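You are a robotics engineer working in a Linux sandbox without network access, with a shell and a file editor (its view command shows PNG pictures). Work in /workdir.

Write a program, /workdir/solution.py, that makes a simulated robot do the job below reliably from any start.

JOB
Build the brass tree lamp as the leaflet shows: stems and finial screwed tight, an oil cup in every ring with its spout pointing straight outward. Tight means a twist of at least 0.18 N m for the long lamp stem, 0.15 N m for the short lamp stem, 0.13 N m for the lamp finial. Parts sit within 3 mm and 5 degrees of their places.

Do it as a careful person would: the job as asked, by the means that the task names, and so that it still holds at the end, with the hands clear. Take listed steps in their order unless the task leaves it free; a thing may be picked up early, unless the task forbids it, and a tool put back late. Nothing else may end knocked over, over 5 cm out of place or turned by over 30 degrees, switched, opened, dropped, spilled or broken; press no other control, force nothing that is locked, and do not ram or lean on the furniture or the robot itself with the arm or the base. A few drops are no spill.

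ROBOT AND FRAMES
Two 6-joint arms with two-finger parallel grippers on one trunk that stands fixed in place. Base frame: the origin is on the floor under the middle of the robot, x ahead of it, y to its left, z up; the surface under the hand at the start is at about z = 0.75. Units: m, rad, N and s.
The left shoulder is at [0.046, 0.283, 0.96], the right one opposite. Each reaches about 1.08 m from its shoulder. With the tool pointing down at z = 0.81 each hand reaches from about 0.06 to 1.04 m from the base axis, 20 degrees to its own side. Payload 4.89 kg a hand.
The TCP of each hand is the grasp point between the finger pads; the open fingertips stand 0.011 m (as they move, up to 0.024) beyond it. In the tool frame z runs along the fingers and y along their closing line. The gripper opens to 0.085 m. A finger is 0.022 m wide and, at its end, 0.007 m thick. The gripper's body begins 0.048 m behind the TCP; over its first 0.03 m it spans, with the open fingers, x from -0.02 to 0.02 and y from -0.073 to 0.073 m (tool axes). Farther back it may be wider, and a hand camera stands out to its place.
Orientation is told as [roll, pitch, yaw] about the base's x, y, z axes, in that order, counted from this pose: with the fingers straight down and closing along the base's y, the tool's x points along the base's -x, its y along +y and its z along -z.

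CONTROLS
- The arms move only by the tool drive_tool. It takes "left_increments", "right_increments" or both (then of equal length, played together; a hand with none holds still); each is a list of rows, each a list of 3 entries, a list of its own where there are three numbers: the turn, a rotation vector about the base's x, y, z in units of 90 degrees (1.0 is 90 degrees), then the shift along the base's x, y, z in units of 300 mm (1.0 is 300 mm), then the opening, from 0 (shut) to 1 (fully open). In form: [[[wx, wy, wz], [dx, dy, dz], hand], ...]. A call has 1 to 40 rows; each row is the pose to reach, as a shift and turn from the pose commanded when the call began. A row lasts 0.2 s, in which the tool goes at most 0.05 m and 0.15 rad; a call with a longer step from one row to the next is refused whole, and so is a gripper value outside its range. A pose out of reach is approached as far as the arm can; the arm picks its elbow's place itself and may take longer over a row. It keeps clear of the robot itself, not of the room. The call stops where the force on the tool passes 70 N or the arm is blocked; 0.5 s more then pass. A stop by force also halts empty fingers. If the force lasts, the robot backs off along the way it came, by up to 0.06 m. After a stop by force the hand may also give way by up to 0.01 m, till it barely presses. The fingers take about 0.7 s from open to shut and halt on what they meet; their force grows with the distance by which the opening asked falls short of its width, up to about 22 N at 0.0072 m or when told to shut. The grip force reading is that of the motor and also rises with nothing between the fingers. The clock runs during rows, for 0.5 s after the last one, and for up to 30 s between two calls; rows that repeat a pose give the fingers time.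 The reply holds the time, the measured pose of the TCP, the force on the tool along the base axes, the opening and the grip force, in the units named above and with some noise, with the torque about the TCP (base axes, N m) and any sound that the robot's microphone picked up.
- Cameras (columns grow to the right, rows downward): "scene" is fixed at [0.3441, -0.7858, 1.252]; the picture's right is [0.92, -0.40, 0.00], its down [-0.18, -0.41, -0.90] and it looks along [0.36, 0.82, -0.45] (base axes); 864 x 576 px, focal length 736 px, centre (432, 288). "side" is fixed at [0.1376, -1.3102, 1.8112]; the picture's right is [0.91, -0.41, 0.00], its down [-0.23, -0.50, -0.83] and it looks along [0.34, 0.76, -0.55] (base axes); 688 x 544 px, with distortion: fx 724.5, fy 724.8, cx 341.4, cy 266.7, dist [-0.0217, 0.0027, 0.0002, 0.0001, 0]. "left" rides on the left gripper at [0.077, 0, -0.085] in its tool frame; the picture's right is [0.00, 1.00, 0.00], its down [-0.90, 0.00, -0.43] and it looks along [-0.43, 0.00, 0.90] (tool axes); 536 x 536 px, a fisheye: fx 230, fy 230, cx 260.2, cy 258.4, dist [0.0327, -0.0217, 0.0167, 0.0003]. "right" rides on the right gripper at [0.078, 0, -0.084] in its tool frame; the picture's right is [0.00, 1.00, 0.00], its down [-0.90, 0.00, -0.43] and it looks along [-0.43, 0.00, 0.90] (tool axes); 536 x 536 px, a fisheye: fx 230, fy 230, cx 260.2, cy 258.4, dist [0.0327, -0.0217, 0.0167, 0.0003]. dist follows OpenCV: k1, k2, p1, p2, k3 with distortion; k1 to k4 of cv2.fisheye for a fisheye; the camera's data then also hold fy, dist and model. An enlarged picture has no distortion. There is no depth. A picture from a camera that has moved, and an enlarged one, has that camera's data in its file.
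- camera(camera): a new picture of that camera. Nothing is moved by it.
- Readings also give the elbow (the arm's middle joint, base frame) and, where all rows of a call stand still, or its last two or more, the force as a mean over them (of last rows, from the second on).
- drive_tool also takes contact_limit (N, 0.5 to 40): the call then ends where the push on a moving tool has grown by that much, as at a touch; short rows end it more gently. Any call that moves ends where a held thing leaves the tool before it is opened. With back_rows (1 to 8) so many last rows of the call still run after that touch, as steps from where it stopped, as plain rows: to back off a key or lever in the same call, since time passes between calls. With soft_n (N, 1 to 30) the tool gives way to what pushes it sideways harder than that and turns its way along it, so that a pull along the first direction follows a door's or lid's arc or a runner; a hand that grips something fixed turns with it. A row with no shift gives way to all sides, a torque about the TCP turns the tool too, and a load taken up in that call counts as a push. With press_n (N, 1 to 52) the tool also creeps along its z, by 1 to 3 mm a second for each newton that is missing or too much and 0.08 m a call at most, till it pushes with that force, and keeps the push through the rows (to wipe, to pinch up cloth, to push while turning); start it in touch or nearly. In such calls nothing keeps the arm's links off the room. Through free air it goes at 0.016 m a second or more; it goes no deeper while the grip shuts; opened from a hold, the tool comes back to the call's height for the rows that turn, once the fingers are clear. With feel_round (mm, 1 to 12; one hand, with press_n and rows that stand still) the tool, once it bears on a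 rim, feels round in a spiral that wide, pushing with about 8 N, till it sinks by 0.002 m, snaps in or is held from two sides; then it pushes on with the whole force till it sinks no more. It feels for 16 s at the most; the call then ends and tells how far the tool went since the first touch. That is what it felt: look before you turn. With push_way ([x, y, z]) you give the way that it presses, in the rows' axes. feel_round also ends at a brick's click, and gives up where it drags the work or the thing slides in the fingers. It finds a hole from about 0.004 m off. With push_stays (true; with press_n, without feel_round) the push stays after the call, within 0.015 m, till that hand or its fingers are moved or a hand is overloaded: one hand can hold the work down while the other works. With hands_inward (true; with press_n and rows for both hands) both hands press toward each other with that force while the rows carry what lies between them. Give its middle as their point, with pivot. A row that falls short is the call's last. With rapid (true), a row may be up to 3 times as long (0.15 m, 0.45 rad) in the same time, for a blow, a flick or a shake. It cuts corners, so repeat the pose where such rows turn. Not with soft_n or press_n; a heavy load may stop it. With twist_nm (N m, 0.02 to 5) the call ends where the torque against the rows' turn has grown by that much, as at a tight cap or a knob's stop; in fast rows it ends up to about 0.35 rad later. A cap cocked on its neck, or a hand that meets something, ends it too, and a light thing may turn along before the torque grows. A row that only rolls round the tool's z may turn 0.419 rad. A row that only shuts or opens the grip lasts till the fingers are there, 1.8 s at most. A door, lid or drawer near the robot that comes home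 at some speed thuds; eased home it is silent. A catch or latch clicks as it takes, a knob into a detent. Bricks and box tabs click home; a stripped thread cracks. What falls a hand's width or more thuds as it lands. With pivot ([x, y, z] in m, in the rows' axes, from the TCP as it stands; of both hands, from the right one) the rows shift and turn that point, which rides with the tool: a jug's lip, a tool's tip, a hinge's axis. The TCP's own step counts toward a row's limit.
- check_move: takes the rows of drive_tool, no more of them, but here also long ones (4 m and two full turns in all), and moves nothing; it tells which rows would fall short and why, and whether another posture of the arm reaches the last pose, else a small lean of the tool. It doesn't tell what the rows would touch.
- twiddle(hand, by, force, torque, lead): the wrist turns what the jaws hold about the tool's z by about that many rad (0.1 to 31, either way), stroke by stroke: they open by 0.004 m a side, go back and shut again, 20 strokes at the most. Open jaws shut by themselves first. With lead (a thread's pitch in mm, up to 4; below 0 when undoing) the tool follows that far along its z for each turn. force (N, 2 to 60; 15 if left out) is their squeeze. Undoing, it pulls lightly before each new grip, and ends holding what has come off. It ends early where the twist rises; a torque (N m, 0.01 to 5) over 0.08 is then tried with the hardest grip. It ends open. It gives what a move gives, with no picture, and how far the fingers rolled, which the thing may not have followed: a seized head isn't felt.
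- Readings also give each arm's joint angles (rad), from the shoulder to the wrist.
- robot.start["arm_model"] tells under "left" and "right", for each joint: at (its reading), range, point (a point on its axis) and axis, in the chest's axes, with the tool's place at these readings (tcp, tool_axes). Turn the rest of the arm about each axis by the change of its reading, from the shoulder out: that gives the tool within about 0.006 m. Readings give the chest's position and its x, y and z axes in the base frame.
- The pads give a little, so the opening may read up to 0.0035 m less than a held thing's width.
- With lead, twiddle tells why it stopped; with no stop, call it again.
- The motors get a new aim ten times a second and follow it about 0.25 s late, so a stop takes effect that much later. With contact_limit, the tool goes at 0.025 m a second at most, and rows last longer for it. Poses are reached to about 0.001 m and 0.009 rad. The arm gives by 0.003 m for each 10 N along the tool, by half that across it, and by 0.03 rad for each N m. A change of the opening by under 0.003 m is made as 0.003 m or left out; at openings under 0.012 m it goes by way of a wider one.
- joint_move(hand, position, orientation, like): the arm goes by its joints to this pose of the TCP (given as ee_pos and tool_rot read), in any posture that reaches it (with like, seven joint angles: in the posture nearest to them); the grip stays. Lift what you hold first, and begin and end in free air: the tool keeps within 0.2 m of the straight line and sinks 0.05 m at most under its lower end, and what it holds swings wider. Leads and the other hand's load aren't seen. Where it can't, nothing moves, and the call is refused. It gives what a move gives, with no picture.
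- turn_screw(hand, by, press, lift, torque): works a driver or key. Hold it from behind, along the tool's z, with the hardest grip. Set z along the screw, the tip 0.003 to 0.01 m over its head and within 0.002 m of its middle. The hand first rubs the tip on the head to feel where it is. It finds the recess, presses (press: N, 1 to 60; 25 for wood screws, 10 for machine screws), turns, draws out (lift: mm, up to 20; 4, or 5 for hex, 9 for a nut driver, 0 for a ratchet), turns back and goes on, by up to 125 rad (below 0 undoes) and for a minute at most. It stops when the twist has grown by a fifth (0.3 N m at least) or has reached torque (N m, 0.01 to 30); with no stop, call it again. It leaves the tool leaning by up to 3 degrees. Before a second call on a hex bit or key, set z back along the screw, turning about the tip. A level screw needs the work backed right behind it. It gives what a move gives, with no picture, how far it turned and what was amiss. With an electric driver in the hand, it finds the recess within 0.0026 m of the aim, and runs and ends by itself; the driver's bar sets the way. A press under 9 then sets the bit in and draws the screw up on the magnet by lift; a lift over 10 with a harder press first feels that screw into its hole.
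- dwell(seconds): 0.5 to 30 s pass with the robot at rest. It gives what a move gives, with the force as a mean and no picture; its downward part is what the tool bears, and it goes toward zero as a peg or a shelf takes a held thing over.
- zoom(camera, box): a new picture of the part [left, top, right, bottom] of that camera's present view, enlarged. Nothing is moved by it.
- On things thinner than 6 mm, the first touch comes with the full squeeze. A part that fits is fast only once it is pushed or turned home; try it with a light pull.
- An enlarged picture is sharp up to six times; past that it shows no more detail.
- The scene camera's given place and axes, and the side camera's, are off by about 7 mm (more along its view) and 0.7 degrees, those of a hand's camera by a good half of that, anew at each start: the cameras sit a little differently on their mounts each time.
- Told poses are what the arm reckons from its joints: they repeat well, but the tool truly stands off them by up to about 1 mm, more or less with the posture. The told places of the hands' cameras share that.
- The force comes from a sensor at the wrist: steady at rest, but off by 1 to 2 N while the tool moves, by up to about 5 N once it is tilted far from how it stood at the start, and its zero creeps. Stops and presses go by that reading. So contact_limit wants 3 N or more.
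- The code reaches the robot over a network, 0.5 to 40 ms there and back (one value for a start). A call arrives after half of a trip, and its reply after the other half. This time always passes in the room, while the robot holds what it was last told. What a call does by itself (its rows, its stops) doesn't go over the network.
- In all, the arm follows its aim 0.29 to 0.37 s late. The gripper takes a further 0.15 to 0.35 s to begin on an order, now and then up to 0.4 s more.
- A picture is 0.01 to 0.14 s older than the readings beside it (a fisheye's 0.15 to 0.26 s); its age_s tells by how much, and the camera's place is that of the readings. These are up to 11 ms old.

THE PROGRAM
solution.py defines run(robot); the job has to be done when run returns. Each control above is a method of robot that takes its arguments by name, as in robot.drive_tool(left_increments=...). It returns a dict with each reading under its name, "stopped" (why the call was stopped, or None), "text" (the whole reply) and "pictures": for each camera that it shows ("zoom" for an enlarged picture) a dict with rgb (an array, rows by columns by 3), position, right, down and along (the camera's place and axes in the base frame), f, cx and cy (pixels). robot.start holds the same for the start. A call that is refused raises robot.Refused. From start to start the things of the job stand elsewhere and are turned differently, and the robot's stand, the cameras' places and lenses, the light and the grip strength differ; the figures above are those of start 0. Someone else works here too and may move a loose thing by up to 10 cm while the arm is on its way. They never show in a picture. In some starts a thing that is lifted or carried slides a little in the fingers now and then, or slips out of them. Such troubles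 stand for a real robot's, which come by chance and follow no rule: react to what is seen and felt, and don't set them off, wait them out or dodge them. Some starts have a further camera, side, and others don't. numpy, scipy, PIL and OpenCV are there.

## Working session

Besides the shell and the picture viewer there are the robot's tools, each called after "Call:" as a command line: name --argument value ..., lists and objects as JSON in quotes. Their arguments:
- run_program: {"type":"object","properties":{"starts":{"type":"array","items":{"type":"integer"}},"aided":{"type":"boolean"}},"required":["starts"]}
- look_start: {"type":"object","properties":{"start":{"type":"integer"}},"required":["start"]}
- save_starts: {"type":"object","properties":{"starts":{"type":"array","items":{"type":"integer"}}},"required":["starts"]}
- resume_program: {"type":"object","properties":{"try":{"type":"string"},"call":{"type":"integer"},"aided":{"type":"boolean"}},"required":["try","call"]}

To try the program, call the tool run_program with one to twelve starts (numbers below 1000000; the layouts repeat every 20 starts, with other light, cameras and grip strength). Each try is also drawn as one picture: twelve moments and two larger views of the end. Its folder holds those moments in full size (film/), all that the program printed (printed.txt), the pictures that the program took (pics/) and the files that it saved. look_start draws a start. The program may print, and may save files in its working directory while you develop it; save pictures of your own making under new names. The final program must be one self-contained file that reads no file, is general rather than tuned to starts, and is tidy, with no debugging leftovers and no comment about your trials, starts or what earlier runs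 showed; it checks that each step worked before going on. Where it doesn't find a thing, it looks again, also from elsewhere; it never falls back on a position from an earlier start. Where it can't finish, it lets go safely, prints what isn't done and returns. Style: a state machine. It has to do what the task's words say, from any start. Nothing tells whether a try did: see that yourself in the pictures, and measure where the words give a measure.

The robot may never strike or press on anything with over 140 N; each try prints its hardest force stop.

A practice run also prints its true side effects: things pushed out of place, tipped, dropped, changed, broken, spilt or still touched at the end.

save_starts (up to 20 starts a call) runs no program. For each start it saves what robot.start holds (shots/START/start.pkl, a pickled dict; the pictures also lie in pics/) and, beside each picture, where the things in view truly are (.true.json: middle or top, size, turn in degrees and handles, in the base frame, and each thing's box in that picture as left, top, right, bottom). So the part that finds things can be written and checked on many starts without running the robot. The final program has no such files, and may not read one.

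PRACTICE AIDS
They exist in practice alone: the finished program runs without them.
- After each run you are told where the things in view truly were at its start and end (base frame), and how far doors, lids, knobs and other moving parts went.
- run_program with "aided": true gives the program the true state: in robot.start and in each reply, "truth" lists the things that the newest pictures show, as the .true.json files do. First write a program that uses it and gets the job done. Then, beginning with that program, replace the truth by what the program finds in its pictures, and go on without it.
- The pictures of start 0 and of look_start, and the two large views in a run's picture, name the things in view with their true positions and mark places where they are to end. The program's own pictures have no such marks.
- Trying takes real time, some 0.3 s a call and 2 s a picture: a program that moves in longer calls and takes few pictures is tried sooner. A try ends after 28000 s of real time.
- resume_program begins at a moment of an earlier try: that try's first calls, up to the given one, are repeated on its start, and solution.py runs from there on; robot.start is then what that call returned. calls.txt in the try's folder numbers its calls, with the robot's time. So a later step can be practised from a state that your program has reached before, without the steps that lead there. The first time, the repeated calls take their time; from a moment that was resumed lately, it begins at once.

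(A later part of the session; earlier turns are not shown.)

```bash
cd /workdir && cat src/45_plan.py src/50_look.py
```

```text
# ---------------------------------------------------------------- planning a move

Grip = collections.namedtuple('Grip', 'hold tool width opening way')
Grip.__doc__ = """A hold, the tool's pose in the part's frame, the part's width between the pads, the opening with which
the fingers come and go, and the direction in which the part is lifted off."""
Move = collections.namedtuple('Move', 'hand body grip goal step dragged', defaults=[False])
Move.__doc__ = 'A part to be carried or dragged to a goal: on the lamp for this step, or on the mat if step is None.'
HOVER, LEAST_GAP, GOOD_GAP = 55 * MM, 1.5 * MM, 6 * MM
LAMP_RADIUS = TIERS[0].reach + 29 * MM
UPRIGHT, TIPPED = np.eye(3), rot(-Y * 78 * DEG)


class Take:
    """A hand with a grip, and the cost of the two."""

    def __init__(self, cost, hand, grip):
        self.cost, self.hand, self.grip = cost, hand, grip


def standing(body):
    return body.pose.tilt < 20 * DEG


def grip_axes(body, firm):
    """The tool's axes in the part's frame, closing across the part's axis, the fingers pointing more or less down."""
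    up = body.pose.R[2]
    level = bearing(up) if abs(up[2]) < 0.95 else 0.0
    most = 180 if not firm else 30 if body.shape is CUP else 0
    for turn in level + np.arange(0, 360, 10 if firm else 15) * DEG:
        if abs(up @ heading(turn + math.pi / 2)) < 0.52:
            for pitch in np.arange(-most, min(most + 1, 180), 15 if firm else 7.5) * DEG:
                if up @ (R := rot(Z * turn) @ rot(Y * pitch) @ DOWN)[:, 2] < -math.cos(61 * DEG):
                    yield R


def grips(body, hold, firm):
    """Tool poses for taking a body, each with its grips and their costs. Only firm ones are good enough to set it on the lamp."""
    up = body.pose.R[2]
    headroom = body.pose(Z * hold.height)[2] - body.skin[:, 2].min() - 2.5 * MM - ARM_THICKNESS * (body.shape in TIERS)
    for R in grip_axes(body, firm):
        across = body.shape.vertices @ R[:, 1] if body.shape is CUP else np.array([-0.5, 0.5]) * hold.width
        width, (edge, slope, plunge) = np.ptp(across), up @ R
        if firm and width > hold.width + 0.5 * MM:
            continue
        for aside, depth in ((0, hold.depth), (0, 4 * MM), (8 * MM * np.clip(-3 * edge, -1, 1), 3 * MM)):
            dip = (PAD_WIDTH / 2 - abs(aside)) * abs(edge) - depth * plunge + (width / 2 + 7 * MM) * abs(slope)
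            if dip < headroom:
                break
        pinch = np.array([aside, -(across.min() + across.max()) / 2, fingertip(width) - depth])
        tool = Pose(R, Z * hold.height - R @ pinch + up * np.clip(dip - headroom, 0, 2.5 * MM))
        cost = 2 * abs(slope) + 2 * math.acos(min(1, -plunge)) * standing(body)
        cost += math.asin(min(1, abs(R[0, 1]))) * (body.shape is CUP)
        ways = [Z] if firm or plunge < -0.9 else [Z, -body.pose.R @ R[:, 2]]
        spares = [hold.spare] if abs(slope) > 0.3 else sorted({hold.spare, 7 * MM}, reverse=True)
        yield tool, [(cost + 0.5 * i + 0.4 * j, Grip(hold, tool, width, width + spare, way))
                     for i, way in enumerate(ways) for j, spare in enumerate(spares)]


def above(pose, height=HOVER, way=Z):
    return pose.shifted(way * height)


def cheapest(options, rate):
    """The option with the least cost plus rating, or None. Ratings aren't negative and are dear to work out."""
    least, chosen = math.inf, None
    for cost, option in sorted(options, key=lambda pair: pair[0]):
        if cost >= least - 0.15:
            break
        if (total := cost + rate(option)) < least:
            least, chosen = total, option
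    return chosen


def strain(hand, tool):
    """The cost of a long reach and of a wrist near the end of its range; inf out of reach."""
    slack = min(hand.arm.slack(tool), hand.arm.slack(above(tool)))
    if slack < 4 * MM:
        return math.inf
    return 0.005 / (slack + 0.01) + 0.5 * abs(tool.p[1] - hand.arm.base[1]) + 0.03 * hand.arm.roll(tool) ** 2


def slant(R):
    """The cost of a tool that leans far or closes on a slope where it lets go."""
    lean = angle_between(R[:, 2], -Z)
    return 2 * max(0.0, lean - 45 * DEG) + abs(R[2, 1]) if lean < 70 * DEG and abs(R[2, 1]) < 0.52 else math.inf


class Planner:
    """Chooses hands, grips and places for the table as it is known now. Costs are inf for what can't be done."""

    def __init__(self, bench, hands):
        self.bench, self.hands = bench, hands
        self.takes, self.taking = functools.cache(self.takes), functools.cache(self.taking)

    def supposing(self, lamp=None, old=None, new=None):
        """A planner for the table as it would be with another lamp, or with an old body replaced by a new one."""
        bench = copy.copy(self.bench)
        bench.lamp = lamp or bench.lamp
        bench.replace(old, new)
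        return Planner(bench, self.hands)

    def access(self, hand, body, tool, opening, way=Z):
        """The cost of crowding, and of failures before, where the hand comes down to this pose. The body is left out."""
        room, hover = Room(self.bench, hand.arm, opening, without=body), above(tool, HOVER, way)
        if room.gap(tool) < LEAST_GAP or room.gap(hover) < GOOD_GAP or not room.passes(hover, tool, lambda pose: LEAST_GAP):
            return math.inf
        failures = sum(np.linalg.norm(tool.p - failed.p) < 0.02 and np.linalg.norm(rotvec(tool.R @ failed.R.T)) < 0.25
                       for failed in self.bench.failed_poses)
        return failures + 2 * max(0.0, 1 - room.near(tool, room.boxes) / GOOD_GAP)

    def takes(self, body, firm=False, hold=None):
        """Costs, hands and grips within reach of the body."""
        takes = []
        for (tool, variants), hand in itertools.product(grips(body, hold or body.shape.hold, firm), self.hands):
            if (effort := strain(hand, body.pose @ tool)) < math.inf:
                takes += [Take(cost + effort, hand, grip) for cost, grip in variants]
        return sorted(takes, key=lambda take: take.cost)

    def taking(self, body, take):
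        """The cost of crowding in taking the body this way and lifting it."""
        hand, grip = take.hand, take.grip
        if hand.load:
            return 0.0
        tool = body.pose @ grip.tool
        if (cost := self.access(hand, body, tool, grip.opening, grip.way)) == math.inf:
            return cost
        laden = Room(self.bench, hand.arm, grip.width, body.at(grip.tool.inv()), body)
        lifted = (above(tool, height, grip.way) for height in (0.03, HOVER))
        return cost if laden.passes(*lifted, lambda pose: 3 * MM) else math.inf

    def best_move(self, body, takes, goals, step=None, useful=lambda goal: True):
        """The cheapest move of the body to one of the goals."""
        def rate(option):
            take, goal = option
            cost = self.taking(body, take)
            if cost < math.inf:
                cost += self.access(take.hand, body, goal @ take.grip.tool, take.grip.opening)
            return cost if cost < math.inf and useful(goal) else math.inf

        options = []
        for take, goal in itertools.product(takes, goals):
            tool = goal @ take.grip.tool
            options.append((take.cost + slant(tool.R) + strain(take.hand, tool), (take, goal)))
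        best = cheapest(options, rate)
        return best and Move(best[0].hand, body, best[0].grip, best[1], step)

    def mounting(self, body, step):
        """A move that takes the body straight to its place on the lamp."""
        if not standing(body):
            return None
        places = self.bench.lamp.places(step)
        if step.shape in SPINDLES:
            places = [places[0].turned(Z * turn) for turn in np.arange(0, 360, 60) * DEG]
        return self.best_move(body, self.takes(body, True), places, step)

    def spots(self, body, radius):
        """Free places for the body, well away from the lamp, the roomiest and handiest first."""
        (spots, room), axis = self.bench.free_spots(body), self.bench.lamp.foot.pose.p
        room, away = room - radius, np.linalg.norm(spots - axis, axis=1) - radius - LAMP_RADIUS
        costs = (np.linalg.norm(spots - body.middle, axis=1) + np.abs(spots[:, 0] - axis[0] + 0.05)
                 + 8 * np.maximum(0.05 - room, 0) + 8 * np.maximum(0.06 - away, 0))
        chosen = []
        for k in np.argsort(costs):
            if room[k] > 12 * MM and away[k] > 25 * MM and all(np.linalg.norm(spots[k] - spot) > 0.06 for spot in chosen):
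                chosen.append(spots[k])
        return chosen

    def shifting(self, body, R, useful=None, takes=None):
        """A move that sets the body down on the mat, turned like R but for its yaw.

        useful(planner, body) tells whether the body will be of use where it then is.
        """
        @functools.cache
        def of_use(goal):
            moved = body.at(goal)
            return not useful or useful(self.supposing(old=body, new=moved), moved)

        rated = sorted(((take.cost + slant(R @ take.grip.tool.R), take) for take in takes or self.takes(body)),
                       key=lambda pair: pair[0])
        takes = list(itertools.islice((take for cost, take in rated if cost < math.inf and self.taking(body, take) < math.inf), 80))
        rest = resting(body.shape, R)
        radius = np.linalg.norm(rest(body.shape.vertices)[:, :2], axis=1).max()
        for spot in self.spots(body, radius)[:12] if takes else ():
            goals = [upright(spot, turn) @ rest for turn in np.arange(0, 360, 45) * DEG]
            alike = R is UPRIGHT and body.shape is not CUP
            if move := self.best_move(body, takes, goals, useful=lambda goal: of_use(goals[0] if alike else goal)):
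                return move
        return None

    def staging(self, body, step):
        """A move that stands the body where a hand can take it on to the lamp."""
        return self.shifting(body, UPRIGHT, lambda planner, moved: planner.mounting(moved, step))

    def tipping(self, body):
        """A move that lays an overturned cup on its side, from where it can be stood up."""
        return self.shifting(body, TIPPED) if body.shape is CUP and body.pose.tilt > 100 * DEG else None

    def turning(self, body):
        """A move that puts a lying part down as it lies, but where it can be stood up or tipped."""
        return None if standing(body) else self.shifting(
            body, body.pose.R, lambda planner, moved: planner.shifting(moved, UPRIGHT) or planner.tipping(moved))

    def clearing(self, body):
        """A move that takes the body out of the way."""
        return self.shifting(body, UPRIGHT) or self.tipping(body) or self.turning(body)

    def can_take(self, body):
        return any(self.taking(body, take) < math.inf for take in self.takes(body))

    def pulls(self, body):
        """Straight shifts over the mat that take the body clear of its neighbours, those to the most room first."""
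        cloud, skin, pulls = self.bench.cloud(body), body.skin[::3], []
        for reach, way in itertools.product((0.04, 0.08), np.arange(0, 360, 30) * DEG):
            along = np.arange(0, reach + 1 * MM, 4 * MM)
            points = skin + np.outer(along, heading(way))[:, None]
            gaps = cloud.query(points, distance_upper_bound=0.03)[0].min(1).clip(0, 0.03)
            on_mat = within(points[-1], self.bench.mat).all() and abs(skin[:, 2].min() - self.bench.level) < 4 * MM
            if on_mat and (gaps > np.minimum(gaps[0] - 1 * MM + 0.15 * along, 3 * MM)).all():
                pulls.append((0.1 * reach - gaps[-1], reach * heading(way)))
        return [shift for _, shift in sorted(pulls, key=lambda pull: pull[0])]

    def dragging(self, body):
        """A move that pulls a hemmed-in body over the mat, to where it can be taken."""
        def reaching(planner, pose, take):
            return planner.access(take.hand, None, pose @ take.grip.tool, take.grip.opening, take.grip.way)

        if self.can_take(body):
            return None
        rated = [(take.cost + reaching(self, body.pose, take), take)
                 for hold in (body.shape.hold, *body.shape.end_holds) for take in self.takes(body, False, hold)]
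        takes = [take for cost, take in sorted(rated, key=lambda pair: pair[0]) if cost < math.inf]
        for shift in self.pulls(body) if takes else ():
            moved = body.at(body.pose.shifted(shift))
            later = self.supposing(old=body, new=moved)
            for take in takes if later.can_take(moved) else ():
                room, tool = Room(self.bench, take.hand.arm, take.grip.opening, without=body), body.pose @ take.grip.tool
                if room.passes(tool, tool.shifted(shift), lambda pose: LEAST_GAP) and reaching(later, moved.pose, take) < math.inf:
                    return Move(take.hand, body, take.grip, moved.pose, None, dragged=True)
        return None

    def freeing(self, body):
        """Moves that make room to take the body; None for those that turn out not to work."""
        around = cKDTree(body.skin)
        neighbours = [other for other in self.bench.loose if other is not body and around.query(other.skin)[0].min() < 25 * MM]
        yield from map(self.clearing, neighbours)
        yield from map(self.dragging, [body, *neighbours])

    def putting_down(self, hand):
        """A move that sets down what the hand holds."""
        body, width = hand.held, max(hand.opening, hand.load.shape.hold.width)
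        takes = [Take(0.0, hand, Grip(body.shape.hold, hand.load.pose.inv(), width, width + 10 * MM, Z))]
        for move in filter(None, (self.shifting(body, R, takes=takes) for R in (UPRIGHT, body.pose.R))):
            return move
        raise Trouble(f'no place was found to put the {body.shape.name} down')

    def shut_in(self):
        """The loose parts that the finished lamp would leave no room to take from above."""
        later = self.supposing(self.bench.lamp.finished())
        return [body for body in self.bench.loose if self.from_axis(body) < 0.2 and not any(
            take.grip.way is Z and later.taking(body, take) < 1 for take in self.takes(body, standing(body)))]

    def from_axis(self, body):
        return np.linalg.norm((body.skin - self.bench.lamp.foot.pose.p)[:, :2], axis=1).min()

    def moves(self, step):
        """What could be done toward the step, the most direct first; None for what turns out not to work."""
        shut_in, place = self.shut_in(), self.bench.lamp.place(step)
        for body in shut_in:
            yield body.shape is step.shape and self.mounting(body, step)
            nearly_home = body.shape is step.shape and np.linalg.norm(body.pose.p - place.p) < 10 * MM
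            yield self.staging(body, step) if nearly_home else self.clearing(body)
        for body in shut_in:
            yield from self.freeing(body)
        parts = sorted((body for body in self.bench.loose if body.shape is step.shape), key=self.from_axis)
        yield from (self.mounting(body, step) for body in parts)
        yield from (self.staging(body, step) for body in parts)
        yield from map(self.tipping, parts)
        yield from map(self.turning, parts)
        for body in parts:
            yield from self.freeing(body)

    def next_move(self, step):
        return next(filter(None, self.moves(step)), None)


# ---------------------------------------------------------------- moving about and looking

CALIBRATION_VIEWS = [(0.34, 0, 0.05, 0), (0.25, -1.9, 0.35, 0), (0.27, -0.9, 0.95, 0.5), (0.23, 0, 0.6, 0),
                     (0.27, 0.9, 0.95, 0.5), (0.25, 1.9, 0.35, 0), (0.22, 2.7, 0.15, 0)]


class Station:
    """The two hands at the table: takes them from place to place and keeps the bench up to date."""

    def __init__(self, robot):
        self.hands = [Hand(robot, 'left'), Hand(robot, 'right')]
        self.bench = Bench()

    def room(self, hand):
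        return Room(self.bench, hand.arm, hand.opening if hand.load else max(hand.opening, hand.asked), hand.load)

    def go(self, hand, goal):
        """Takes the hand to the goal; slowly, if there is only a narrow way."""
        for margin, step in ((TRAVEL_GAP, 0.04), (4 * MM, 0.015)):
            if legs := self.room(hand).route(hand.pose, goal, margin):
                return hand.move(*legs, step=step)
        raise Trouble(f'no clear way was found for the {hand.side} hand')

    def park(self, hand):
        rest = Pose(DOWN, (0.45, hand.arm.base[1] * 1.07, 1.08))
        if np.linalg.norm(hand.pose.p - rest.p) > 0.02:
            self.go(hand, rest)

    def rise(self, hand):
        hand.move(self.room(hand).retreat(hand.pose, HOVER), step=0.02)

    def travel(self, hand, goal):
        for other in self.hands:
            if other is not hand:
                self.park(other)
        self.go(hand, goal)

    def nearest_hand(self, point):
        return min(self.hands, key=lambda hand: np.linalg.norm(point - hand.arm.base))

    def can_pose(self, hand, pose):
        return hand.arm.slack(pose) > 8 * MM and self.room(hand).gap(pose) > TRAVEL_GAP

    def look(self, hand, point, radius, poses):
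        """A list with a picture of the point from the first of these poses that the hand can take, if any."""
        for pose in poses:
            if self.can_pose(hand, pose) and self.room(hand).route(hand.pose, pose):
                self.travel(hand, pose)
                return [hand.picture(point, radius)]
        return []

    def look_around(self, hand, point, radius, views):
        """Pictures of the point, each from a distance, a side counted from the robot's, a slant and a lean."""
        home = bearing(hand.arm.base - point)
        return [picture for distance, side, slant, lean in views
                for picture in self.look(hand, point, radius, [hand.eye_on(point, distance, home + side, slant, lean)])]

    def look_down(self, hand, point, distance, radius, side=0.0):
        """A list with a picture of the point from as nearly overhead as the hand can get."""
        home, outward = bearing(hand.arm.base - point), math.copysign(2.2, hand.arm.base[1])
        poses = (hand.eye_on(point, distance, home + turn, 0).shifted(back * heading(home))
                 for back in np.arange(0, 0.3, 0.02) for turn in (side, outward))
        return self.look(hand, point, radius, poses)

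    def look_aslant(self, hand, point, distance, radius, count, sides=np.linspace(-2.4, 2.4, 17)):
        """Pictures of the point from so many sides, far apart, and with nothing in the way if that can be had."""
        home, cloud = bearing(hand.arm.base - point), self.bench.cloud().data
        poses = [hand.eye_on(point, distance, home + side, 0.9, 0.45) for side in sides]
        poses = [pose for pose in poses if self.can_pose(hand, pose)]
        eyes = [pose(hand.mount.p) for pose in poses]
        clear = [pose for pose, eye in zip(poses, eyes)
                 if segment_distance(cloud, point + 0.5 * radius * unit(eye - point), eye) > 8 * MM]
        poses = clear if len(clear) > count else poses
        chosen = np.unique(np.linspace(0, len(poses) - 1, min(count, len(poses))).round().astype(int))
        return [picture for k in chosen for picture in self.look(hand, point, radius, [poses[k]])]

    def look_closely(self, point):
        hand = self.nearest_hand(point)
        return self.look_aslant(hand, point, 0.23, 0.09, 3) + self.look_down(hand, point, 0.25, 0.09)

    def look_at_lamp(self):
        """Pictures of the whole lamp from both sides, from the front and from above."""
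        foot, top = self.bench.lamp.foot.pose.p, max(body.skin[:, 2].max() for body in self.bench.lamp.values())
        point, pictures = np.array([*foot[:2], 0.3 * foot[2] + 0.7 * top]), []
        for hand in self.hands:
            pictures += self.look_aslant(hand, point, 0.3, 0.17, 2, np.sign(-hand.arm.base[1]) * np.linspace(0, 1.8, 7))
        return pictures + self.look_down(hand, point, top - point[2] + 0.19, 0.13)

    def lookouts(self, hand):
        """Points that cover the hand's half of the mat."""
        (near, right), (_, left) = self.bench.mat
        across = np.linspace((left + right) / 2, left if hand.side == 'left' else right, 12)[[2, 7, 11]]
        return [np.array([near + x, y, self.bench.level]) for x, row in ((0.11, across), (0.36, across[::-1])) for y in row]

    def plan_of(self, pictures, screens):
        return Plan(pictures, self.bench.mat[0] - (0.25, 0.1), self.bench.mat[1] + 0.1, self.bench.level, screens)

    def review(self, pictures):
        """Corrects the loose parts that the pictures show to have shifted, and forgets those that are gone."""
        bench, plan = self.bench, self.plan_of(pictures, self.bench.fixtures())
        for body in list(bench.loose):
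            views, others = plan.views_of(body), bench.others(body)
            if views and merit(views, body, others) < CONVINCING:
                seen = fit_resting(views, body, others, 6 * MM)
                if merit(views, seen, others) > CONVINCING:
                    bench.replace(body, seen)
                elif likeness(views, body, others) < 0.5:
                    bench.replace(body)

    def pick_out(self, pictures, point):
        """Adds the missing parts that these pictures of the point show, however they lie."""
        bench = self.bench
        bench.loose += self.plan_of(pictures, bench.others()).find(bench.missing(), CONVINCING)
        while bench.missing() and (body := Stray(pictures, point, bench.others(), bench.floor).find(bench.missing())):
            bench.loose.append(body)
        bench.adopt_cups()

    def look_over(self, point):
        """Looks down on the table round the point, and closely at the brass there that isn't accounted for."""
        bench = self.bench
        pictures = self.look_down(self.nearest_hand(point), np.array([*point[:2], bench.level]), 0.33, 0.2)
        self.review(pictures)
        for _ in range(3):
            spots = [lump.middle for lump in self.plan_of(pictures, bench.others()).candidates(CUP, CUP.rests[0], 9)]
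            spots = [spot for spot in spots if all(np.linalg.norm(spot - tried) > 0.04 for tried in bench.tried_spots)]
            if bench.missing() and spots:
                bench.tried_spots.append(spots[0])
                self.review(close := self.look_closely(spots[0]))
                self.pick_out(close, spots[0])

    def note_bare_places(self, pictures):
        """Notes the pegs, and where things can be put down. A standing spindle may hide a peg."""
        bench = self.bench
        plan = self.plan_of(pictures, bench.others())
        bench.specks = (find_specks(plan, bench.mat),)
        spots = plan.points[::5, ::5][within(plan.points[::5, ::5], bench.mat, 0.04)]
        for body in bench.loose:
            if body.shape in SPINDLES:
                spots = spots[np.linalg.norm((spots - body.middle)[:, :2], axis=1) > 0.04]
        bench.bare = spots

    def check_lamp(self, pictures, held=()):
        """Fits the lamp to the pictures, seeking it farther afield if it isn't where it was. Returns whether it fits."""
        known, others = self.bench.lamp, [*held, *self.bench.loose]
        for reach in (0, 6 * MM, 0.11):
            lamp = known.sought(pictures, reach, others) if reach else known.fitted(pictures, others)
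            if lamp.agreement(pictures, others) > 0.45:
                self.bench.lamp = lamp
                return True
        return False

    def check_top_tier(self):
        """Whether the top tier is turned as the leaflet shows. If not, it counts as a loose part again."""
        lamp = self.bench.lamp
        step = lamp.tiers()[-1]
        if not (good := lamp.holds(lamp[step], step, share=0.4)):
            self.bench.replace(None, lamp.pop(step))
        return good

    def seated(self, pictures, step):
        """The cup or spindle of this step as the pictures show it on the lamp, or None."""
        lamp = self.bench.lamp
        others = self.bench.others(lamp[step])
        seen = fit_seated(pictures, lamp[step].at(lamp.place(step)), others)
        return seen if agreement(pictures, seen, others) > 0.4 else None

    def check_part(self, pictures, step):
        """Whether a cup or spindle sits in its place, after a closer look if it doesn't seem to.

        A cup that sits badly counts as a loose part again; a part that isn't there counts as missing.
        """
        bench, seen = self.bench, self.seated(pictures, step)
        if not bench.lamp.holds(seen, step):
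            self.check_lamp(close := self.look_closely(bench.lamp.place(step)(12 * MM * Z)))
            seen = self.seated(close + pictures, step)
        bench.lamp[step], good = seen, bench.lamp.holds(seen, step)
        if not seen or (not good and step.shape is CUP):
            bench.replace(None, bench.lamp.pop(step))
        return good

    def look_over_lamp(self):
        """Checks the lamp and every cup on it, and looks on and under it for what is missing."""
        bench, pictures = self.bench, self.look_at_lamp()
        self.check_lamp(pictures)
        self.review(pictures)
        self.pick_out(pictures, bench.lamp.stud_top(0))
        for step in [step for step in bench.lamp if step.shape is CUP]:
            if not self.check_part(pictures, step):
                self.pick_out(pictures, bench.lamp.stud_top(0))
```

```bash
cd /workdir && cat src/60_job.py | head -330
```

```text
# ---------------------------------------------------------------- the job

class Job(Station):
    """The state machine. Each state does one thing, checks it, and returns the next state."""
    MOST_TROUBLES, MOST_MOVES, MOST_DEAD_ENDS, MOST_SETBACKS = 40, 100, 3, 3
    STROKE = 3.0

    def __init__(self, robot):
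        super().__init__(robot)
        self.move = self.last_seen = None
        self.troubles = self.moves = self.dead_ends = self.tries = self.setbacks = 0
        self.lost = collections.Counter()
        self.inspected = self.lamp_in_doubt = self.load_in_doubt = False

    def run(self, state):
        """Goes from state to state. A fit that breaks down in its arithmetic is a trouble like any other."""
        while state:
            try:
                state = state()
            except (Trouble, ValueError) as trouble:
                print(f'{state.__name__}: {trouble}')
                self.troubles += 1
                state = self.recover if self.troubles < self.MOST_TROUBLES else self.finish

    def look_round(self):
        """Finds the leaflet, the mat and the foot in wide views from high up."""
        bench, pictures = self.bench, []
        bench.unseen = 0.28
        for hand in self.hands:
            place = 0.74 - 0.03 * (self.troubles % 4), math.copysign(0.12 + 0.04 * (self.troubles % 3), hand.arm.base[1]), 1.12
            self.travel(hand, Pose(DOWN, place).turned(-0.3 * Y))
            pictures.append(hand.picture(np.array([0.76, 0, bench.level]), 0.3))
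        corners = (0.4, -0.65), (1.15, 0.65)
        bench.leaflet = find_leaflet(Plan(pictures, *corners, bench.level))
        plan = Plan(pictures, *corners, bench.level, [bench.leaflet])
        bench.mat = find_mat(plan)
        for foot in plan.candidates(FOOT, FOOT.rests[0], 1):
            bench.lamp[FOOT_STEP], bench.unseen = foot, 0.115
            return self.survey
        raise Trouble('the lamp foot was not seen')

    def survey(self):
        """Calibrates each hand's camera on the foot and finds the parts."""
        bench, pictures = self.bench, []
        for hand in self.hands[::-1]:
            known = bench.lamp.foot
            hand.mount, foot = calibrate(self.look_around(hand, known.pose(Z * 0.04), 0.09, CALIBRATION_VIEWS), known)
            if pictures and np.linalg.norm(known.pose.p - foot.pose.p) < 4 * MM:
                hand.offset = hand.offset + known.pose.p - foot.pose.p
            else:
                bench.lamp[FOOT_STEP], bench.level = foot, foot.pose.p[2]
            for point in self.lookouts(hand):
                pictures += self.look_down(hand, point, 0.39, 0.21)
        bench.leaflet = find_leaflet(self.plan_of(pictures, ()))
        bench.mat = find_mat(self.plan_of(pictures, bench.fixtures()))
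        bench.loose = self.plan_of(pictures, bench.fixtures()).find(bench.missing(), BELIEVABLE)
        self.note_bare_places(pictures)
        bench.unseen = 0.0
        return self.choose

    def choose(self):
        """Plans the next move."""
        bench, self.tries, self.setbacks = self.bench, 0, 0
        self.lost &= bench.missing()
        if self.moves >= self.MOST_MOVES or self.dead_ends >= self.MOST_DEAD_ENDS:
            return self.finish
        if bench.missing() - self.lost:
            return self.search
        if self.lamp_in_doubt:
            return self.inspect
        step = next((step for step in STEPS if step not in bench.lamp), None)
        if step is None:
            return self.finish if self.inspected else self.inspect
        self.move, self.moves = Planner(bench, self.hands).next_move(step), self.moves + 1
        if self.move:
            return self.approach
        self.dead_ends += 1
        self.lost.clear()
        for body in [body for body in bench.loose if body.shape is step.shape]:
            self.last_seen = body.middle
            self.review(pictures := self.look_closely(body.middle))
            bench.replace(body)
            self.pick_out(pictures, body.middle)
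        raise Trouble(f'no way was found to bring the {describe(step)}')

    def search(self):
        """Looks for missing parts: where one was last seen, about the lamp, and then all over the table."""
        bench, self.bench.tried_spots = self.bench, []
        points = [point for hand in self.hands for point in self.lookouts(hand)]
        points += [np.array([bench.mat[0][0] - 0.15, y, bench.level]) for y in np.linspace(*bench.mat[:, 1], 4)]
        first = points[0] if self.last_seen is None else self.last_seen
        looks = [functools.partial(self.look_over, point)
                 for point in [first, *sorted(points, key=lambda point: np.linalg.norm(point - first))]]
        near_lamp = np.linalg.norm((first - bench.lamp.foot.pose.p)[:2]) < LAMP_RADIUS + 0.02
        looks.insert(0 if near_lamp else 1, self.look_over_lamp)
        for look in looks:
            look()
            if not bench.missing() - self.lost:
                return self.choose
        self.lost = bench.missing()
        raise Trouble('not found: ' + ', '.join(shape.name for shape in self.lost))

    def approach(self):
        """Goes over the part and looks at it closely."""
        hand, body, grip = self.move[:3]
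        hand.asked, self.inspected, self.last_seen = grip.opening, False, body.middle
        with self.bench.trying(tool := body.pose @ grip.tool):
            self.travel(hand, above(tool, HOVER, grip.way))
            pictures, others = [hand.picture(body.middle, body.shape.radius + 15 * MM)], self.bench.others(body)
            seen = fit_resting(pictures, body, others, 8 * MM)
            if merit(pictures, seen, others) < 0.55:
                self.bench.replace(body)
                raise Trouble(f'the {body.shape.name} is not where it was')
        self.move = self.move._replace(body=self.bench.replace(body, seen))
        turn = np.linalg.norm(rotvec(seen.pose.R @ body.pose.R.T))
        return self.grasp if np.linalg.norm(seen.middle - body.middle) < 4 * MM and turn < 8 * DEG else self.choose

    def grasp(self):
        """Goes down and closes on the part."""
        hand, body, grip = self.move[:3]
        tool, hold = body.pose @ grip.tool, grip.hold
        legs = (above(tool, HOVER - 5 * MM, grip.way), 2 * MM), (above(tool, 10 * MM, grip.way), 5 * MM), (tool, 2.5 * MM)
        with self.bench.trying(tool):
            if hand.feel_to(*legs):
                raise Trouble(f'the fingers touched something on their way to the {body.shape.name}')
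            hand.set_opening(0)
            if not hold.width - 4 * MM < hand.opening < grip.width + 2 * MM:
                raise Trouble(f'the fingers did not close on the {body.shape.name}')
        inside = hand.pose.inv() @ body.pose
        share = np.clip((hand.opening + 1.3 * MM - hold.width) / (grip.width - hold.width + 0.1 * MM), 0, 1)
        aside = share * grip.tool.inv()(Z * hold.height)[1]
        hand.load = body.at(inside.shifted(Y * (aside - inside(Z * hold.height)[1])))
        self.bench.replace(body)
        return self.drag if self.move.dragged else self.lift

    def drag(self):
        """Pulls the part over the mat to its goal, or till it meets something."""
        self.load_in_doubt = self.move.hand.feel_to((self.tool_at(1 * MM), 3 * MM), limit=8.0)
        return self.release

    def lift(self):
        """Lifts the part off."""
        self.move.hand.move(above(self.move.hand.pose, HOVER, self.move.grip.way), step=0.02)
        return self.carry

    def goal(self):
        """Where the part is to go."""
        goal, step = self.move.goal, self.move.step
        if step is None:
            return goal
        if step.shape in SPINDLES:
            return upright(self.bench.lamp.place(step).p, goal.yaw)
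        return min(self.bench.lamp.places(step), key=lambda place: abs(wrap(place.yaw - goal.yaw)))

    def tool_at(self, height):
        """The tool's pose that has the held part so high above its goal."""
        return above(self.goal() @ self.move.hand.load.pose.inv(), height)

    def hover(self):
        """The tool's pose from which the part is let down; a low one for a cup that goes in under a higher tier."""
        step, room = self.move.step, self.room(self.move.hand)
        gaps = (room.gap(self.tool_at(height * MM)) for height in range(25, 50, 5))
        return self.tool_at(20 * MM if step and step.shape is CUP and min(gaps) < 4 * MM else 45 * MM)

    def carry(self):
        """Takes the part over its goal."""
        with self.bench.trying(self.tool_at(0)):
            self.travel(self.move.hand, self.hover())
        return self.aim

    def aim(self):
        """Sees how the part sits in the fingers and where the lamp stands."""
        hand, step, others = self.move.hand, self.move.step, self.bench.others()
        if not hand.gripping:
            raise Trouble('the part has left the fingers')
        picture = hand.picture((hand.held.middle + self.goal().p) / 2, max(hand.load.shape.radius + 0.03, 0.08))
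        held = fit_held(picture, hand.held, others)
        self.load_in_doubt = agreement([picture], held, others) < 0.35
        if not self.load_in_doubt:
            hand.load = held.at(picture.tool.inv() @ held.pose)
        if step and self.load_in_doubt:
            raise Trouble(f'the {held.shape.name} was not seen well in the fingers')
        if step and step.shape in SPINDLES and hand.load.pose.tilt < math.pi - 2.5 * DEG:
            raise Trouble(f'the {held.shape.name} is askew in the fingers')
        if step and not self.check_lamp([picture], [held]):
            self.lamp_in_doubt = True
            raise Trouble('the lamp does not look as it should')
        if step and step.shape in SPINDLES and not self.check_top_tier():
            raise Trouble(f'the {TIERS[step.level].name} has been turned')
        return self.lower if np.linalg.norm(self.hover().p - hand.pose.p) < 15 * MM else self.carry

    def lower(self):
        """Lowers the part till it rests at its goal, or a spindle on the start of the thread."""
        hand, step = self.move.hand, self.move.step
        if step is None:
            entry = 30 * MM * self.load_in_doubt
        elif step.shape is CUP:
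            entry = RING_HEIGHT - RING_FLOOR
        else:
            entry = (self.bench.lamp.stud_top(step.level) - self.goal().p)[2]
        hand.settle(self.tool_at(entry + 10 * MM))
        hand.feel_to((self.tool_at(entry + 4 * MM), 3 * MM), (self.tool_at(-1.5 * MM), 1.2 * MM))
        short, threaded = (hand.held.pose.p - self.goal().p)[2], step and step.shape in SPINDLES
        if not hand.gripping:
            raise Trouble('the part has left the fingers')
        if short < (entry if threaded else 5 * MM) - 2.5 * MM:
            return self.screw if threaded else self.release
        self.tries += 1
        if step is None and (self.load_in_doubt or self.tries >= 2):
            self.load_in_doubt = True
            return self.release
        hand.move(self.hover(), step=0.02)
        if self.tries >= 3:
            self.lamp_in_doubt = True
            raise Trouble(f'the {hand.load.shape.name} does not go down')
        return self.aim

    def let_go(self):
        """Notes the part at its goal; one that may topple or roll there has to be found anew."""
        hand, body, step = self.move.hand, self.move.body.at(self.goal()), self.move.step
        hand.load, self.last_seen = None, body.middle
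        if step:
            self.bench.lamp[step] = body
        elif standing(body) and not self.load_in_doubt:
            self.bench.replace(None, body)

    def centre_on_spindle(self, roll):
        """Sets the open fingers squarely round the spindle that is on the lamp."""
        hand, grip, step = self.move.hand, self.move.grip, self.move.step
        hand.set_opening(grip.opening)
        hand.settle(hand.arm.posed(self.bench.lamp.place(step)(grip.tool.p), -Z, roll))

    def screw(self):
        """Runs the spindle down its thread, to a little short of its seat."""
        hand, spindle = self.move.hand, self.move.step.shape
        self.let_go()
        left = 2 * math.pi * spindle.turns - 0.7 * self.STROKE
        while left > 0.5 and not hand.call('twiddle', hand=hand.side, by=min(left, 31), force=10, lead=spindle.pitch, torque=0.08):
            left -= max(1.0, hand.reading['fingers rolled'])
            self.centre_on_spindle(hand.arm.roll(hand.pose))
        return self.seat

    def seat(self):
        """Turns the spindle slowly till it meets its seat."""
        hand, pitch = self.move.hand, self.move.step.shape.pitch * MM
        for _ in range(16):
            self.centre_on_spindle(self.STROKE / 2)
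            hand.set_opening(0)
            stroke = [hand.pose.turned(-Z * turn).shifted(-Z * turn * pitch / (2 * math.pi))
                      for turn in np.linspace(0, self.STROKE, 61)[1:]]
            if hand.follow(stroke, twist_nm=0.06):
                return self.tighten
        return self.unscrew

    def tighten(self):
        """Turns the spindle on, a little at a time, till the wrist reads more than the twist that counts as tight.

        The pads' hold on the round band comes and goes as they slip, so the twist is also read after short steps.
        Each spindle gets less than the one below it, which would else turn along and take the tier with it.
        """
        hand, spindle = self.move.hand, self.move.step.shape
        for _ in range(12):
            self.centre_on_spindle(0)
            stopped = hand.call('twiddle', hand=hand.side, by=0.3, force=60, lead=spindle.pitch, torque=1.55 * spindle.twist)
            if 'torque asked' in (stopped or ''):
                return self.release
            self.centre_on_spindle(0)
            hand.wait(1.0)
            zero = hand.read('torque')[2]
            hand.set_opening(0)
            for _ in range(14):
                hand.follow([hand.pose.turned(-Z * 0.045)])
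                if hand.read('torque')[2] - zero > 1.3 * spindle.twist:
                    return self.release
        return self.unscrew

    def unscrew(self):
        """Takes off a spindle that hasn't come down tight on its seat, to begin with it anew."""
        hand, grip, step = self.move.hand, self.move.grip, self.move.step
        tool = hand.arm.posed(self.bench.lamp[step].pose(grip.tool.p), -Z, 0)
        hand.set_opening(grip.opening)
        self.travel(hand, above(tool))
        hand.feel_to((tool, 3 * MM))
        for _ in range(5):
            hand.call('twiddle', hand=hand.side, by=-31, force=40, lead=-step.shape.pitch)
            if hand.opening < grip.width + 1 * MM:
                hand.asked, hand.load = 0, self.bench.lamp.pop(step).at(grip.tool.inv())
                self.rise(hand)
                raise Trouble(f'the {step.shape.name} did not come tight on its seat')
            self.centre_on_spindle(hand.arm.roll(hand.pose))
        self.bench.flaws.append(f'the {step.shape.name} is not tight on its seat')
        return self.finish

    def release(self):
        """Lets go and lifts the hand clear."""
        hand = self.move.hand
        hand.set_opening(self.move.grip.opening)
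        self.let_go()
        self.rise(hand)
        return self.check if self.move.step else self.choose

    def check(self):
        """Sees that the part sits on the lamp as it should."""
        bench, hand, step = self.bench, self.move.hand, self.move.step
        place = bench.lamp[step].pose.p
        pictures = [hand.picture(place, 0.07 if step.shape is CUP else TIERS[step.level].radius + 0.02)]
        if step.shape in SPINDLES:
            pictures += self.look_aslant(hand, place, 0.24, 0.12, 2, np.linspace(-1, 1, 5))
        fits = self.check_lamp(pictures) or self.check_lamp(self.look_at_lamp())
        if step.shape in TIERS:
            if not fits:
                del bench.lamp[step]
            elif self.check_top_tier():
                return self.choose
        elif self.check_part(pictures, step):
            return self.choose
        elif step in bench.lamp:
            return self.unscrew
        raise Trouble(f'the {describe(step)} does not sit as it should')

    def inspect(self):
        """Looks the whole lamp over."""
        self.look_over_lamp()
        self.inspected, self.lamp_in_doubt = True, False
        return self.choose

    def free(self, hand):
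        """Opens a shut hand, after lowering what it still holds till that rests on something."""
```

```bash
cd /workdir && cat src/60_job.py | tail -n +331
```

```text
        if hand.load and hand.gripping:
            hand.feel_to((above(hand.pose, TABLE_HEIGHT - hand.pose.p[2]), 4 * MM))
        if hand.load:
            hand.load, self.last_seen = None, hand.pose.p
        if hand.asked == 0:
            hand.set_opening(hand.opening + 12 * MM)

    def recover(self):
        """Frees the hands, so that the job can go on from what is on the table."""
        self.setbacks += 1
        for hand in self.hands:
            if hand.load:
                hand.wait(1.0)
            if not (hand.load and hand.gripping) or self.setbacks > self.MOST_SETBACKS:
                self.free(hand)
            if self.room(hand).gap(hand.pose) < 8 * MM:
                self.rise(hand)
            if hand.load:
                self.move, self.tries = Planner(self.bench, self.hands).putting_down(hand), 0
                return self.carry
        return self.look_round if self.bench.unseen else self.choose

    def finish(self):
        """Sets down what is still held, takes the hands clear, and tells what isn't done."""
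        for hand in self.hands:
            with contextlib.suppress(Trouble, ValueError):
                self.free(hand)
                if self.room(hand).gap(hand.pose) < TRAVEL_GAP:
                    self.rise(hand)
                self.park(hand)
        lamp = self.bench.lamp
        undone = self.bench.flaws + [f'the {describe(step)} is not in its place'
                                     for step in STEPS if not lamp.holds(lamp.get(step), step, share=1)]
        print('Not done: ' + '; '.join(undone) + '.' if undone else 'The lamp is built.')
        return None


def run(robot):
    job = Job(robot)
    job.run(job.look_round)
```

```bash
cd /workdir && cat src/40_bench.py
```

```text
# ---------------------------------------------------------------- the table, the lamp, and room to move

Step = collections.namedtuple('Step', 'shape level ring')
FOOT_STEP = Step(FOOT, -1, 0)
STEPS = [step for level, tier in enumerate(TIERS) for step in (
    Step(tier, level, 0), Step(SPINDLES[level], level, 0), *(Step(CUP, level, k) for k in range(tier.arms)))]
ALLOWED_SHIFT, ALLOWED_TURN = 3 * MM, 5 * DEG
TABLE_HEIGHT, TRAVEL_GAP = 0.75, 15 * MM


def describe(step):
    return f'oil cup {step.ring + 1} of the {TIERS[step.level].name}' if step.shape is CUP else step.shape.name


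class Lamp(dict):
    """The parts that are on the lamp, by their steps."""

    @property
    def foot(self):
        return self[FOOT_STEP]

    def tier(self, level):
        return self[Step(TIERS[level], level, 0)]

    def carrier(self, level):
        """The foot or stem whose stud takes the tier and the spindle of this level."""
        return self[Step(SPINDLES[level - 1], level - 1, 0)] if level else self.foot

    def shoulder(self, level):
        return self.carrier(level).pose(Z * self.carrier(level).shape.shoulder)

    def stud_top(self, level):
        return self.carrier(level).pose(Z * self.carrier(level).shape.height)

    def place(self, step):
        """Where the part of this step belongs."""
        if step.shape is CUP:
            return self.tier(step.level).pose @ TIERS[step.level].seat(step.ring)
        if step.shape in SPINDLES:
            return upright(self.shoulder(step.level) + Z * HUB_HEIGHT)
        return upright(self.shoulder(step.level), step.shape.turn + (self.tier(0).pose.yaw if self.tiers() else 0))

    def places(self, step):
        """The poses that do for this step, as the part looks the same in them."""
        place = self.place(step)
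        count = step.shape.arms if step.shape in TIERS else 1
        return [place.turned(Z * k * 2 * math.pi / count) for k in range(count)]

    def holds(self, body, step, share=2 / 3):
        """Whether the body sits as the part of this step should, within this share of what the job allows."""
        if body is None:
            return False
        place = self.place(step)
        aside, height = np.linalg.norm((body.pose.p - place.p)[:2]), abs((body.pose.p - place.p)[2])
        turn = 0 if step.shape in SPINDLES else min(abs(wrap(body.pose.yaw - pose.yaw)) for pose in self.places(step))
        return max(aside, height) < share * ALLOWED_SHIFT and max(body.pose.tilt, turn) < share * ALLOWED_TURN

    def finished(self):
        lamp = Lamp(self)
        for step in STEPS:
            lamp.setdefault(step, Body(step.shape, lamp.place(step)))
        return lamp

    def moved(self, shift, plays=np.zeros((len(TIERS), 3))):
        """The lamp shifted, and each tier with its cups moved on its stud by an x, y and turn of its own."""
        lamp = Lamp()
        for step, body in self.items():
            x, y, turn = plays[step.level] * (step.shape is CUP or step.shape in TIERS)
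            lamp[step] = body.at(body.pose.turned(Z * turn, self.foot.pose.p).shifted(shift + x * X + y * Y))
        return lamp

    def frame(self):
        return [body for step, body in self.items() if step.shape is not CUP]

    def tiers(self):
        return [step for step in STEPS if step.shape in TIERS and step in self]

    def laden(self, level):
        return any(step.shape is CUP and step.level == level for step in self)

    def aligned(self, pictures, steps, span, others):
        """The lamp with the tiers of these steps turned, by up to span, as the pictures show them."""
        plays = np.zeros((len(TIERS), 3))
        for step in steps:
            rest = [body for body in self.frame() if body is not self[step]] + others
            plays[step.level, 2] = find_arms(pictures, self[step], min(span, step.shape.period / 2), rest)
        return self.moved(np.zeros(3), plays)

    def fitted(self, pictures, others):
        """The lamp at its best pose nearby. Its cups are left out of the fit, as they may have shifted."""
        def arranged(x):
            return lamp.moved(x[:3], x[4:].reshape(-1, 3) + Z * x[3])

        cups = [body for step, body in self.items() if step.shape is CUP]
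        lamp = self.aligned(pictures, [step for step in self.tiers()[-1:] if not self.laden(step.level)], 5 * DEG, others + cups)
        spread = [3 * MM, 3 * MM, 1 * MM, 2 * DEG] + [0.3 * MM, 0.3 * MM, 0.5 * DEG] * len(TIERS)
        return arranged(adjust(pictures, lambda x: (arranged(x).frame(), None), spread, REACHES, others + cups))

    def sought(self, pictures, reach, others):
        """The lamp as the pictures show it within this reach of where it is, its tiers turned any way."""
        lamp = self
        for span, step in ((reach, max(reach / 40, 1 * MM)), (3 * MM, 1 * MM)):
            shifts = lattice([X, Y], span, step)
            score = sum(slide(pictures, body, shifts, step, others) for body in lamp.frame() if body.shape not in TIERS)
            lamp = lamp.moved(shifts[np.argmax(score)])
        return lamp.aligned(pictures, lamp.tiers(), math.pi, others).fitted(pictures, others)

    def agreement(self, pictures, others):
        """How well the frame agrees with the pictures: as a whole, or its worst tier among those shown well.

        Less is asked of a tier that carries cups, as they blur the edges of its rings.
        """
        scores, counts, tiers = [], [], []
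        for step, body in self.items():
            if step.shape is not CUP:
                rest = [other for other in self.values() if other is not body] + others
                scores.append(agreement(pictures, body, rest))
                counts.append(sum(len(picture.visible_edges(body, rest)) for picture in pictures))
                if step.shape in TIERS and counts[-1] > 150:
                    tiers.append(scores[-1] + 0.1 * self.laden(step.level))
        return min([np.dot(scores, counts) / max(sum(counts), 100), *tiers])


class Bench:
    """What is known to be on the table. unseen is the height to keep clear while things aren't found yet."""

    def __init__(self):
        self.level, self.unseen = TABLE_HEIGHT, 0.0
        self.leaflet = self.mat = None
        self.lamp, self.loose = Lamp(), []
        self.specks, self.bare = (), np.zeros((0, 3))
        self.failed_poses, self.tried_spots, self.flaws = [], [], []

    def floor(self, points, margin=8 * MM):
        """The height of the mat, or of the table beside it, under these points. margin narrows the mat."""
        return self.level if self.mat is None else np.where(within(points, self.mat, margin), self.level, TABLE_HEIGHT)

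    def fixtures(self):
        return [self.leaflet, *self.lamp.values()] if self.leaflet else []

    def others(self, body=None):
        return [b for b in self.fixtures() + self.loose if b is not body]

    def cloud(self, without=None):
        return point_tree(tuple(self.others(without)) + self.specks)

    def replace(self, old, new=None):
        self.loose = [body for body in self.loose if body is not old] + ([new] if new else [])
        return new

    @contextlib.contextmanager
    def trying(self, tool):
        """Remembers this pose of the tool as a poor one, unless the block gets through without trouble."""
        self.failed_poses.append(tool)
        yield
        self.failed_poses.pop()

    def adopt_cups(self):
        """Counts as mounted the loose cups that sit well in a ring."""
        for step, body in itertools.product(STEPS, self.loose):
            if step.shape is body.shape is CUP and Step(TIERS[step.level], step.level, 0) in self.lamp:
                if step not in self.lamp and self.lamp.holds(body, step):
                    self.lamp[step] = body
                    self.replace(body)

    def missing(self):
        return PARTS - collections.Counter(body.shape for body in self.others())

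    def free_spots(self, without):
        """Bare places on the mat, and how far it is from each to the nearest thing as seen from above."""
        return self.bare, cKDTree(self.cloud(without).data[::3, :2]).query(self.bare[:, :2])[0]


@functools.lru_cache(8)
def point_tree(bodies):
    return cKDTree(np.concatenate([np.zeros((1, 3))] + [body.skin for body in bodies]), balanced_tree=False)


class Room:
    """How near a hand, its arm and its load would come to what is on the table."""

    def __init__(self, bench, arm, opening, load=None, without=None):
        self.bench, self.arm, self.load, self.floor = bench, arm, load, bench.level + bench.unseen
        self.cloud, self.boxes = bench.cloud(without), gripper_boxes(opening)
        self.coarse, self.corners = self.cloud.data[::15], box_corners(self.boxes)

    def near(self, pose, boxes):
        low, high = boxes[:, 0].min(0) - 2 * TRAVEL_GAP, boxes[:, 1].max(0) + 2 * TRAVEL_GAP
        around = self.cloud.query_ball_point(pose((low + high) / 2), np.linalg.norm(high - low) / 2)
        local = pose.inv()(self.cloud.data[around])
        return box_distance(local[((local > low) & (local < high)).all(1)], boxes)

    def height(self, points):
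        return (points[:, 2] - self.bench.floor(points, -8 * MM)).min() - self.bench.unseen

    def gap(self, pose):
        """The least distance, told up to twice the travel gap."""
        gaps = [2 * TRAVEL_GAP, self.height(pose(self.corners)), self.near(pose, self.boxes)]
        for a, b, radius in self.arm.links(pose):
            gaps.append(min(segment_distance(self.coarse, a, b), a[2] - self.floor, b[2] - self.floor) - radius - 0.01)
        if self.load:
            points = pose(self.load.skin[::len(self.load.skin) // 300 + 1])
            gaps += [self.height(points), self.cloud.query(points, distance_upper_bound=gaps[0])[0].min()]
        return min(gaps)

    def passes(self, a, b, needed):
        """Whether the straight way is within reach, with the gap that needed(pose) asks for all along."""
        poses, slack = self.arm.between(a, b, 12 * MM, 0.1), min(0.0, self.arm.slack(a) - 1 * MM)
        return all(self.arm.slack(pose) >= slack and self.gap(pose) >= needed(pose)
                   for pose in poses[2::4] + poses[::4] + poses[1::2])

    def raised(self, pose, height):
        """The pose lifted to this height, and drawn toward the shoulder if the reach asks for that."""
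        roll, p = self.arm.roll(pose), np.array([*pose.p[:2], max(height, pose.p[2])])
        for _ in range(30):
            lifted = self.arm.posed(p, pose.axis, roll)
            if self.arm.slack(lifted) >= min(0.01, self.arm.slack(pose)) - 1e-6:
                break
            p = p + 5 * MM * unit((self.arm.base - p) * [1, 1, 0])
        return lifted

    def retreat(self, pose, distance):
        """A pose clear of things: straight up, or back along the fingers where that has more room."""
        def room(goal):
            return min(self.gap(station) for station in self.arm.between(pose, goal, 6 * MM, 0.1)[1:])

        up, back = self.raised(pose, pose.p[2] + distance), pose.shifted(-pose.axis * distance)
        return back if room(up) < 1 * MM < room(back) and self.arm.slack(back) > 0 else up

    def route(self, start, goal, margin=TRAVEL_GAP):
        """The legs of a low, short and clear way to the goal, or None. Only near its ends may it be as tight as they are."""
        ends = [(pose.p, min(self.gap(pose), margin) - 1.5 * MM) for pose in (start, goal)]
        if self.arm.slack(goal) < 0 or ends[1][1] < 0:
            return None

        def needed(pose):
            return min(margin, *(gap + 0.1 * np.linalg.norm(pose.p - p) for p, gap in ends))

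        detours = [(0, 0.0, 0), *itertools.product(range(3), (0.04, 0.1, 0.2), range(0, 360, 60))]
        options = itertools.product(np.arange(0, 0.42, 0.03), detours)
        for rise, (which, size, way) in sorted(options, key=lambda option: option[0] + option[1][1]):
            height = min(start.p[2], goal.p[2]) + rise
            stations = [self.raised(start, height), self.raised(goal, height)]
            if which == 2:
                across = self.arm.between(*stations, 0.02, 0.1)
                stations.insert(1, across[len(across) // 2])
            k = (0, -1, 1)[which]
            stations[k] = self.arm.posed(stations[k].p + size * heading(way * DEG), stations[k].axis, self.arm.roll(stations[k]))
            if all(self.passes(a, b, needed) for a, b in itertools.pairwise([start, *stations, goal])):
                return stations + [goal]
        return None
```

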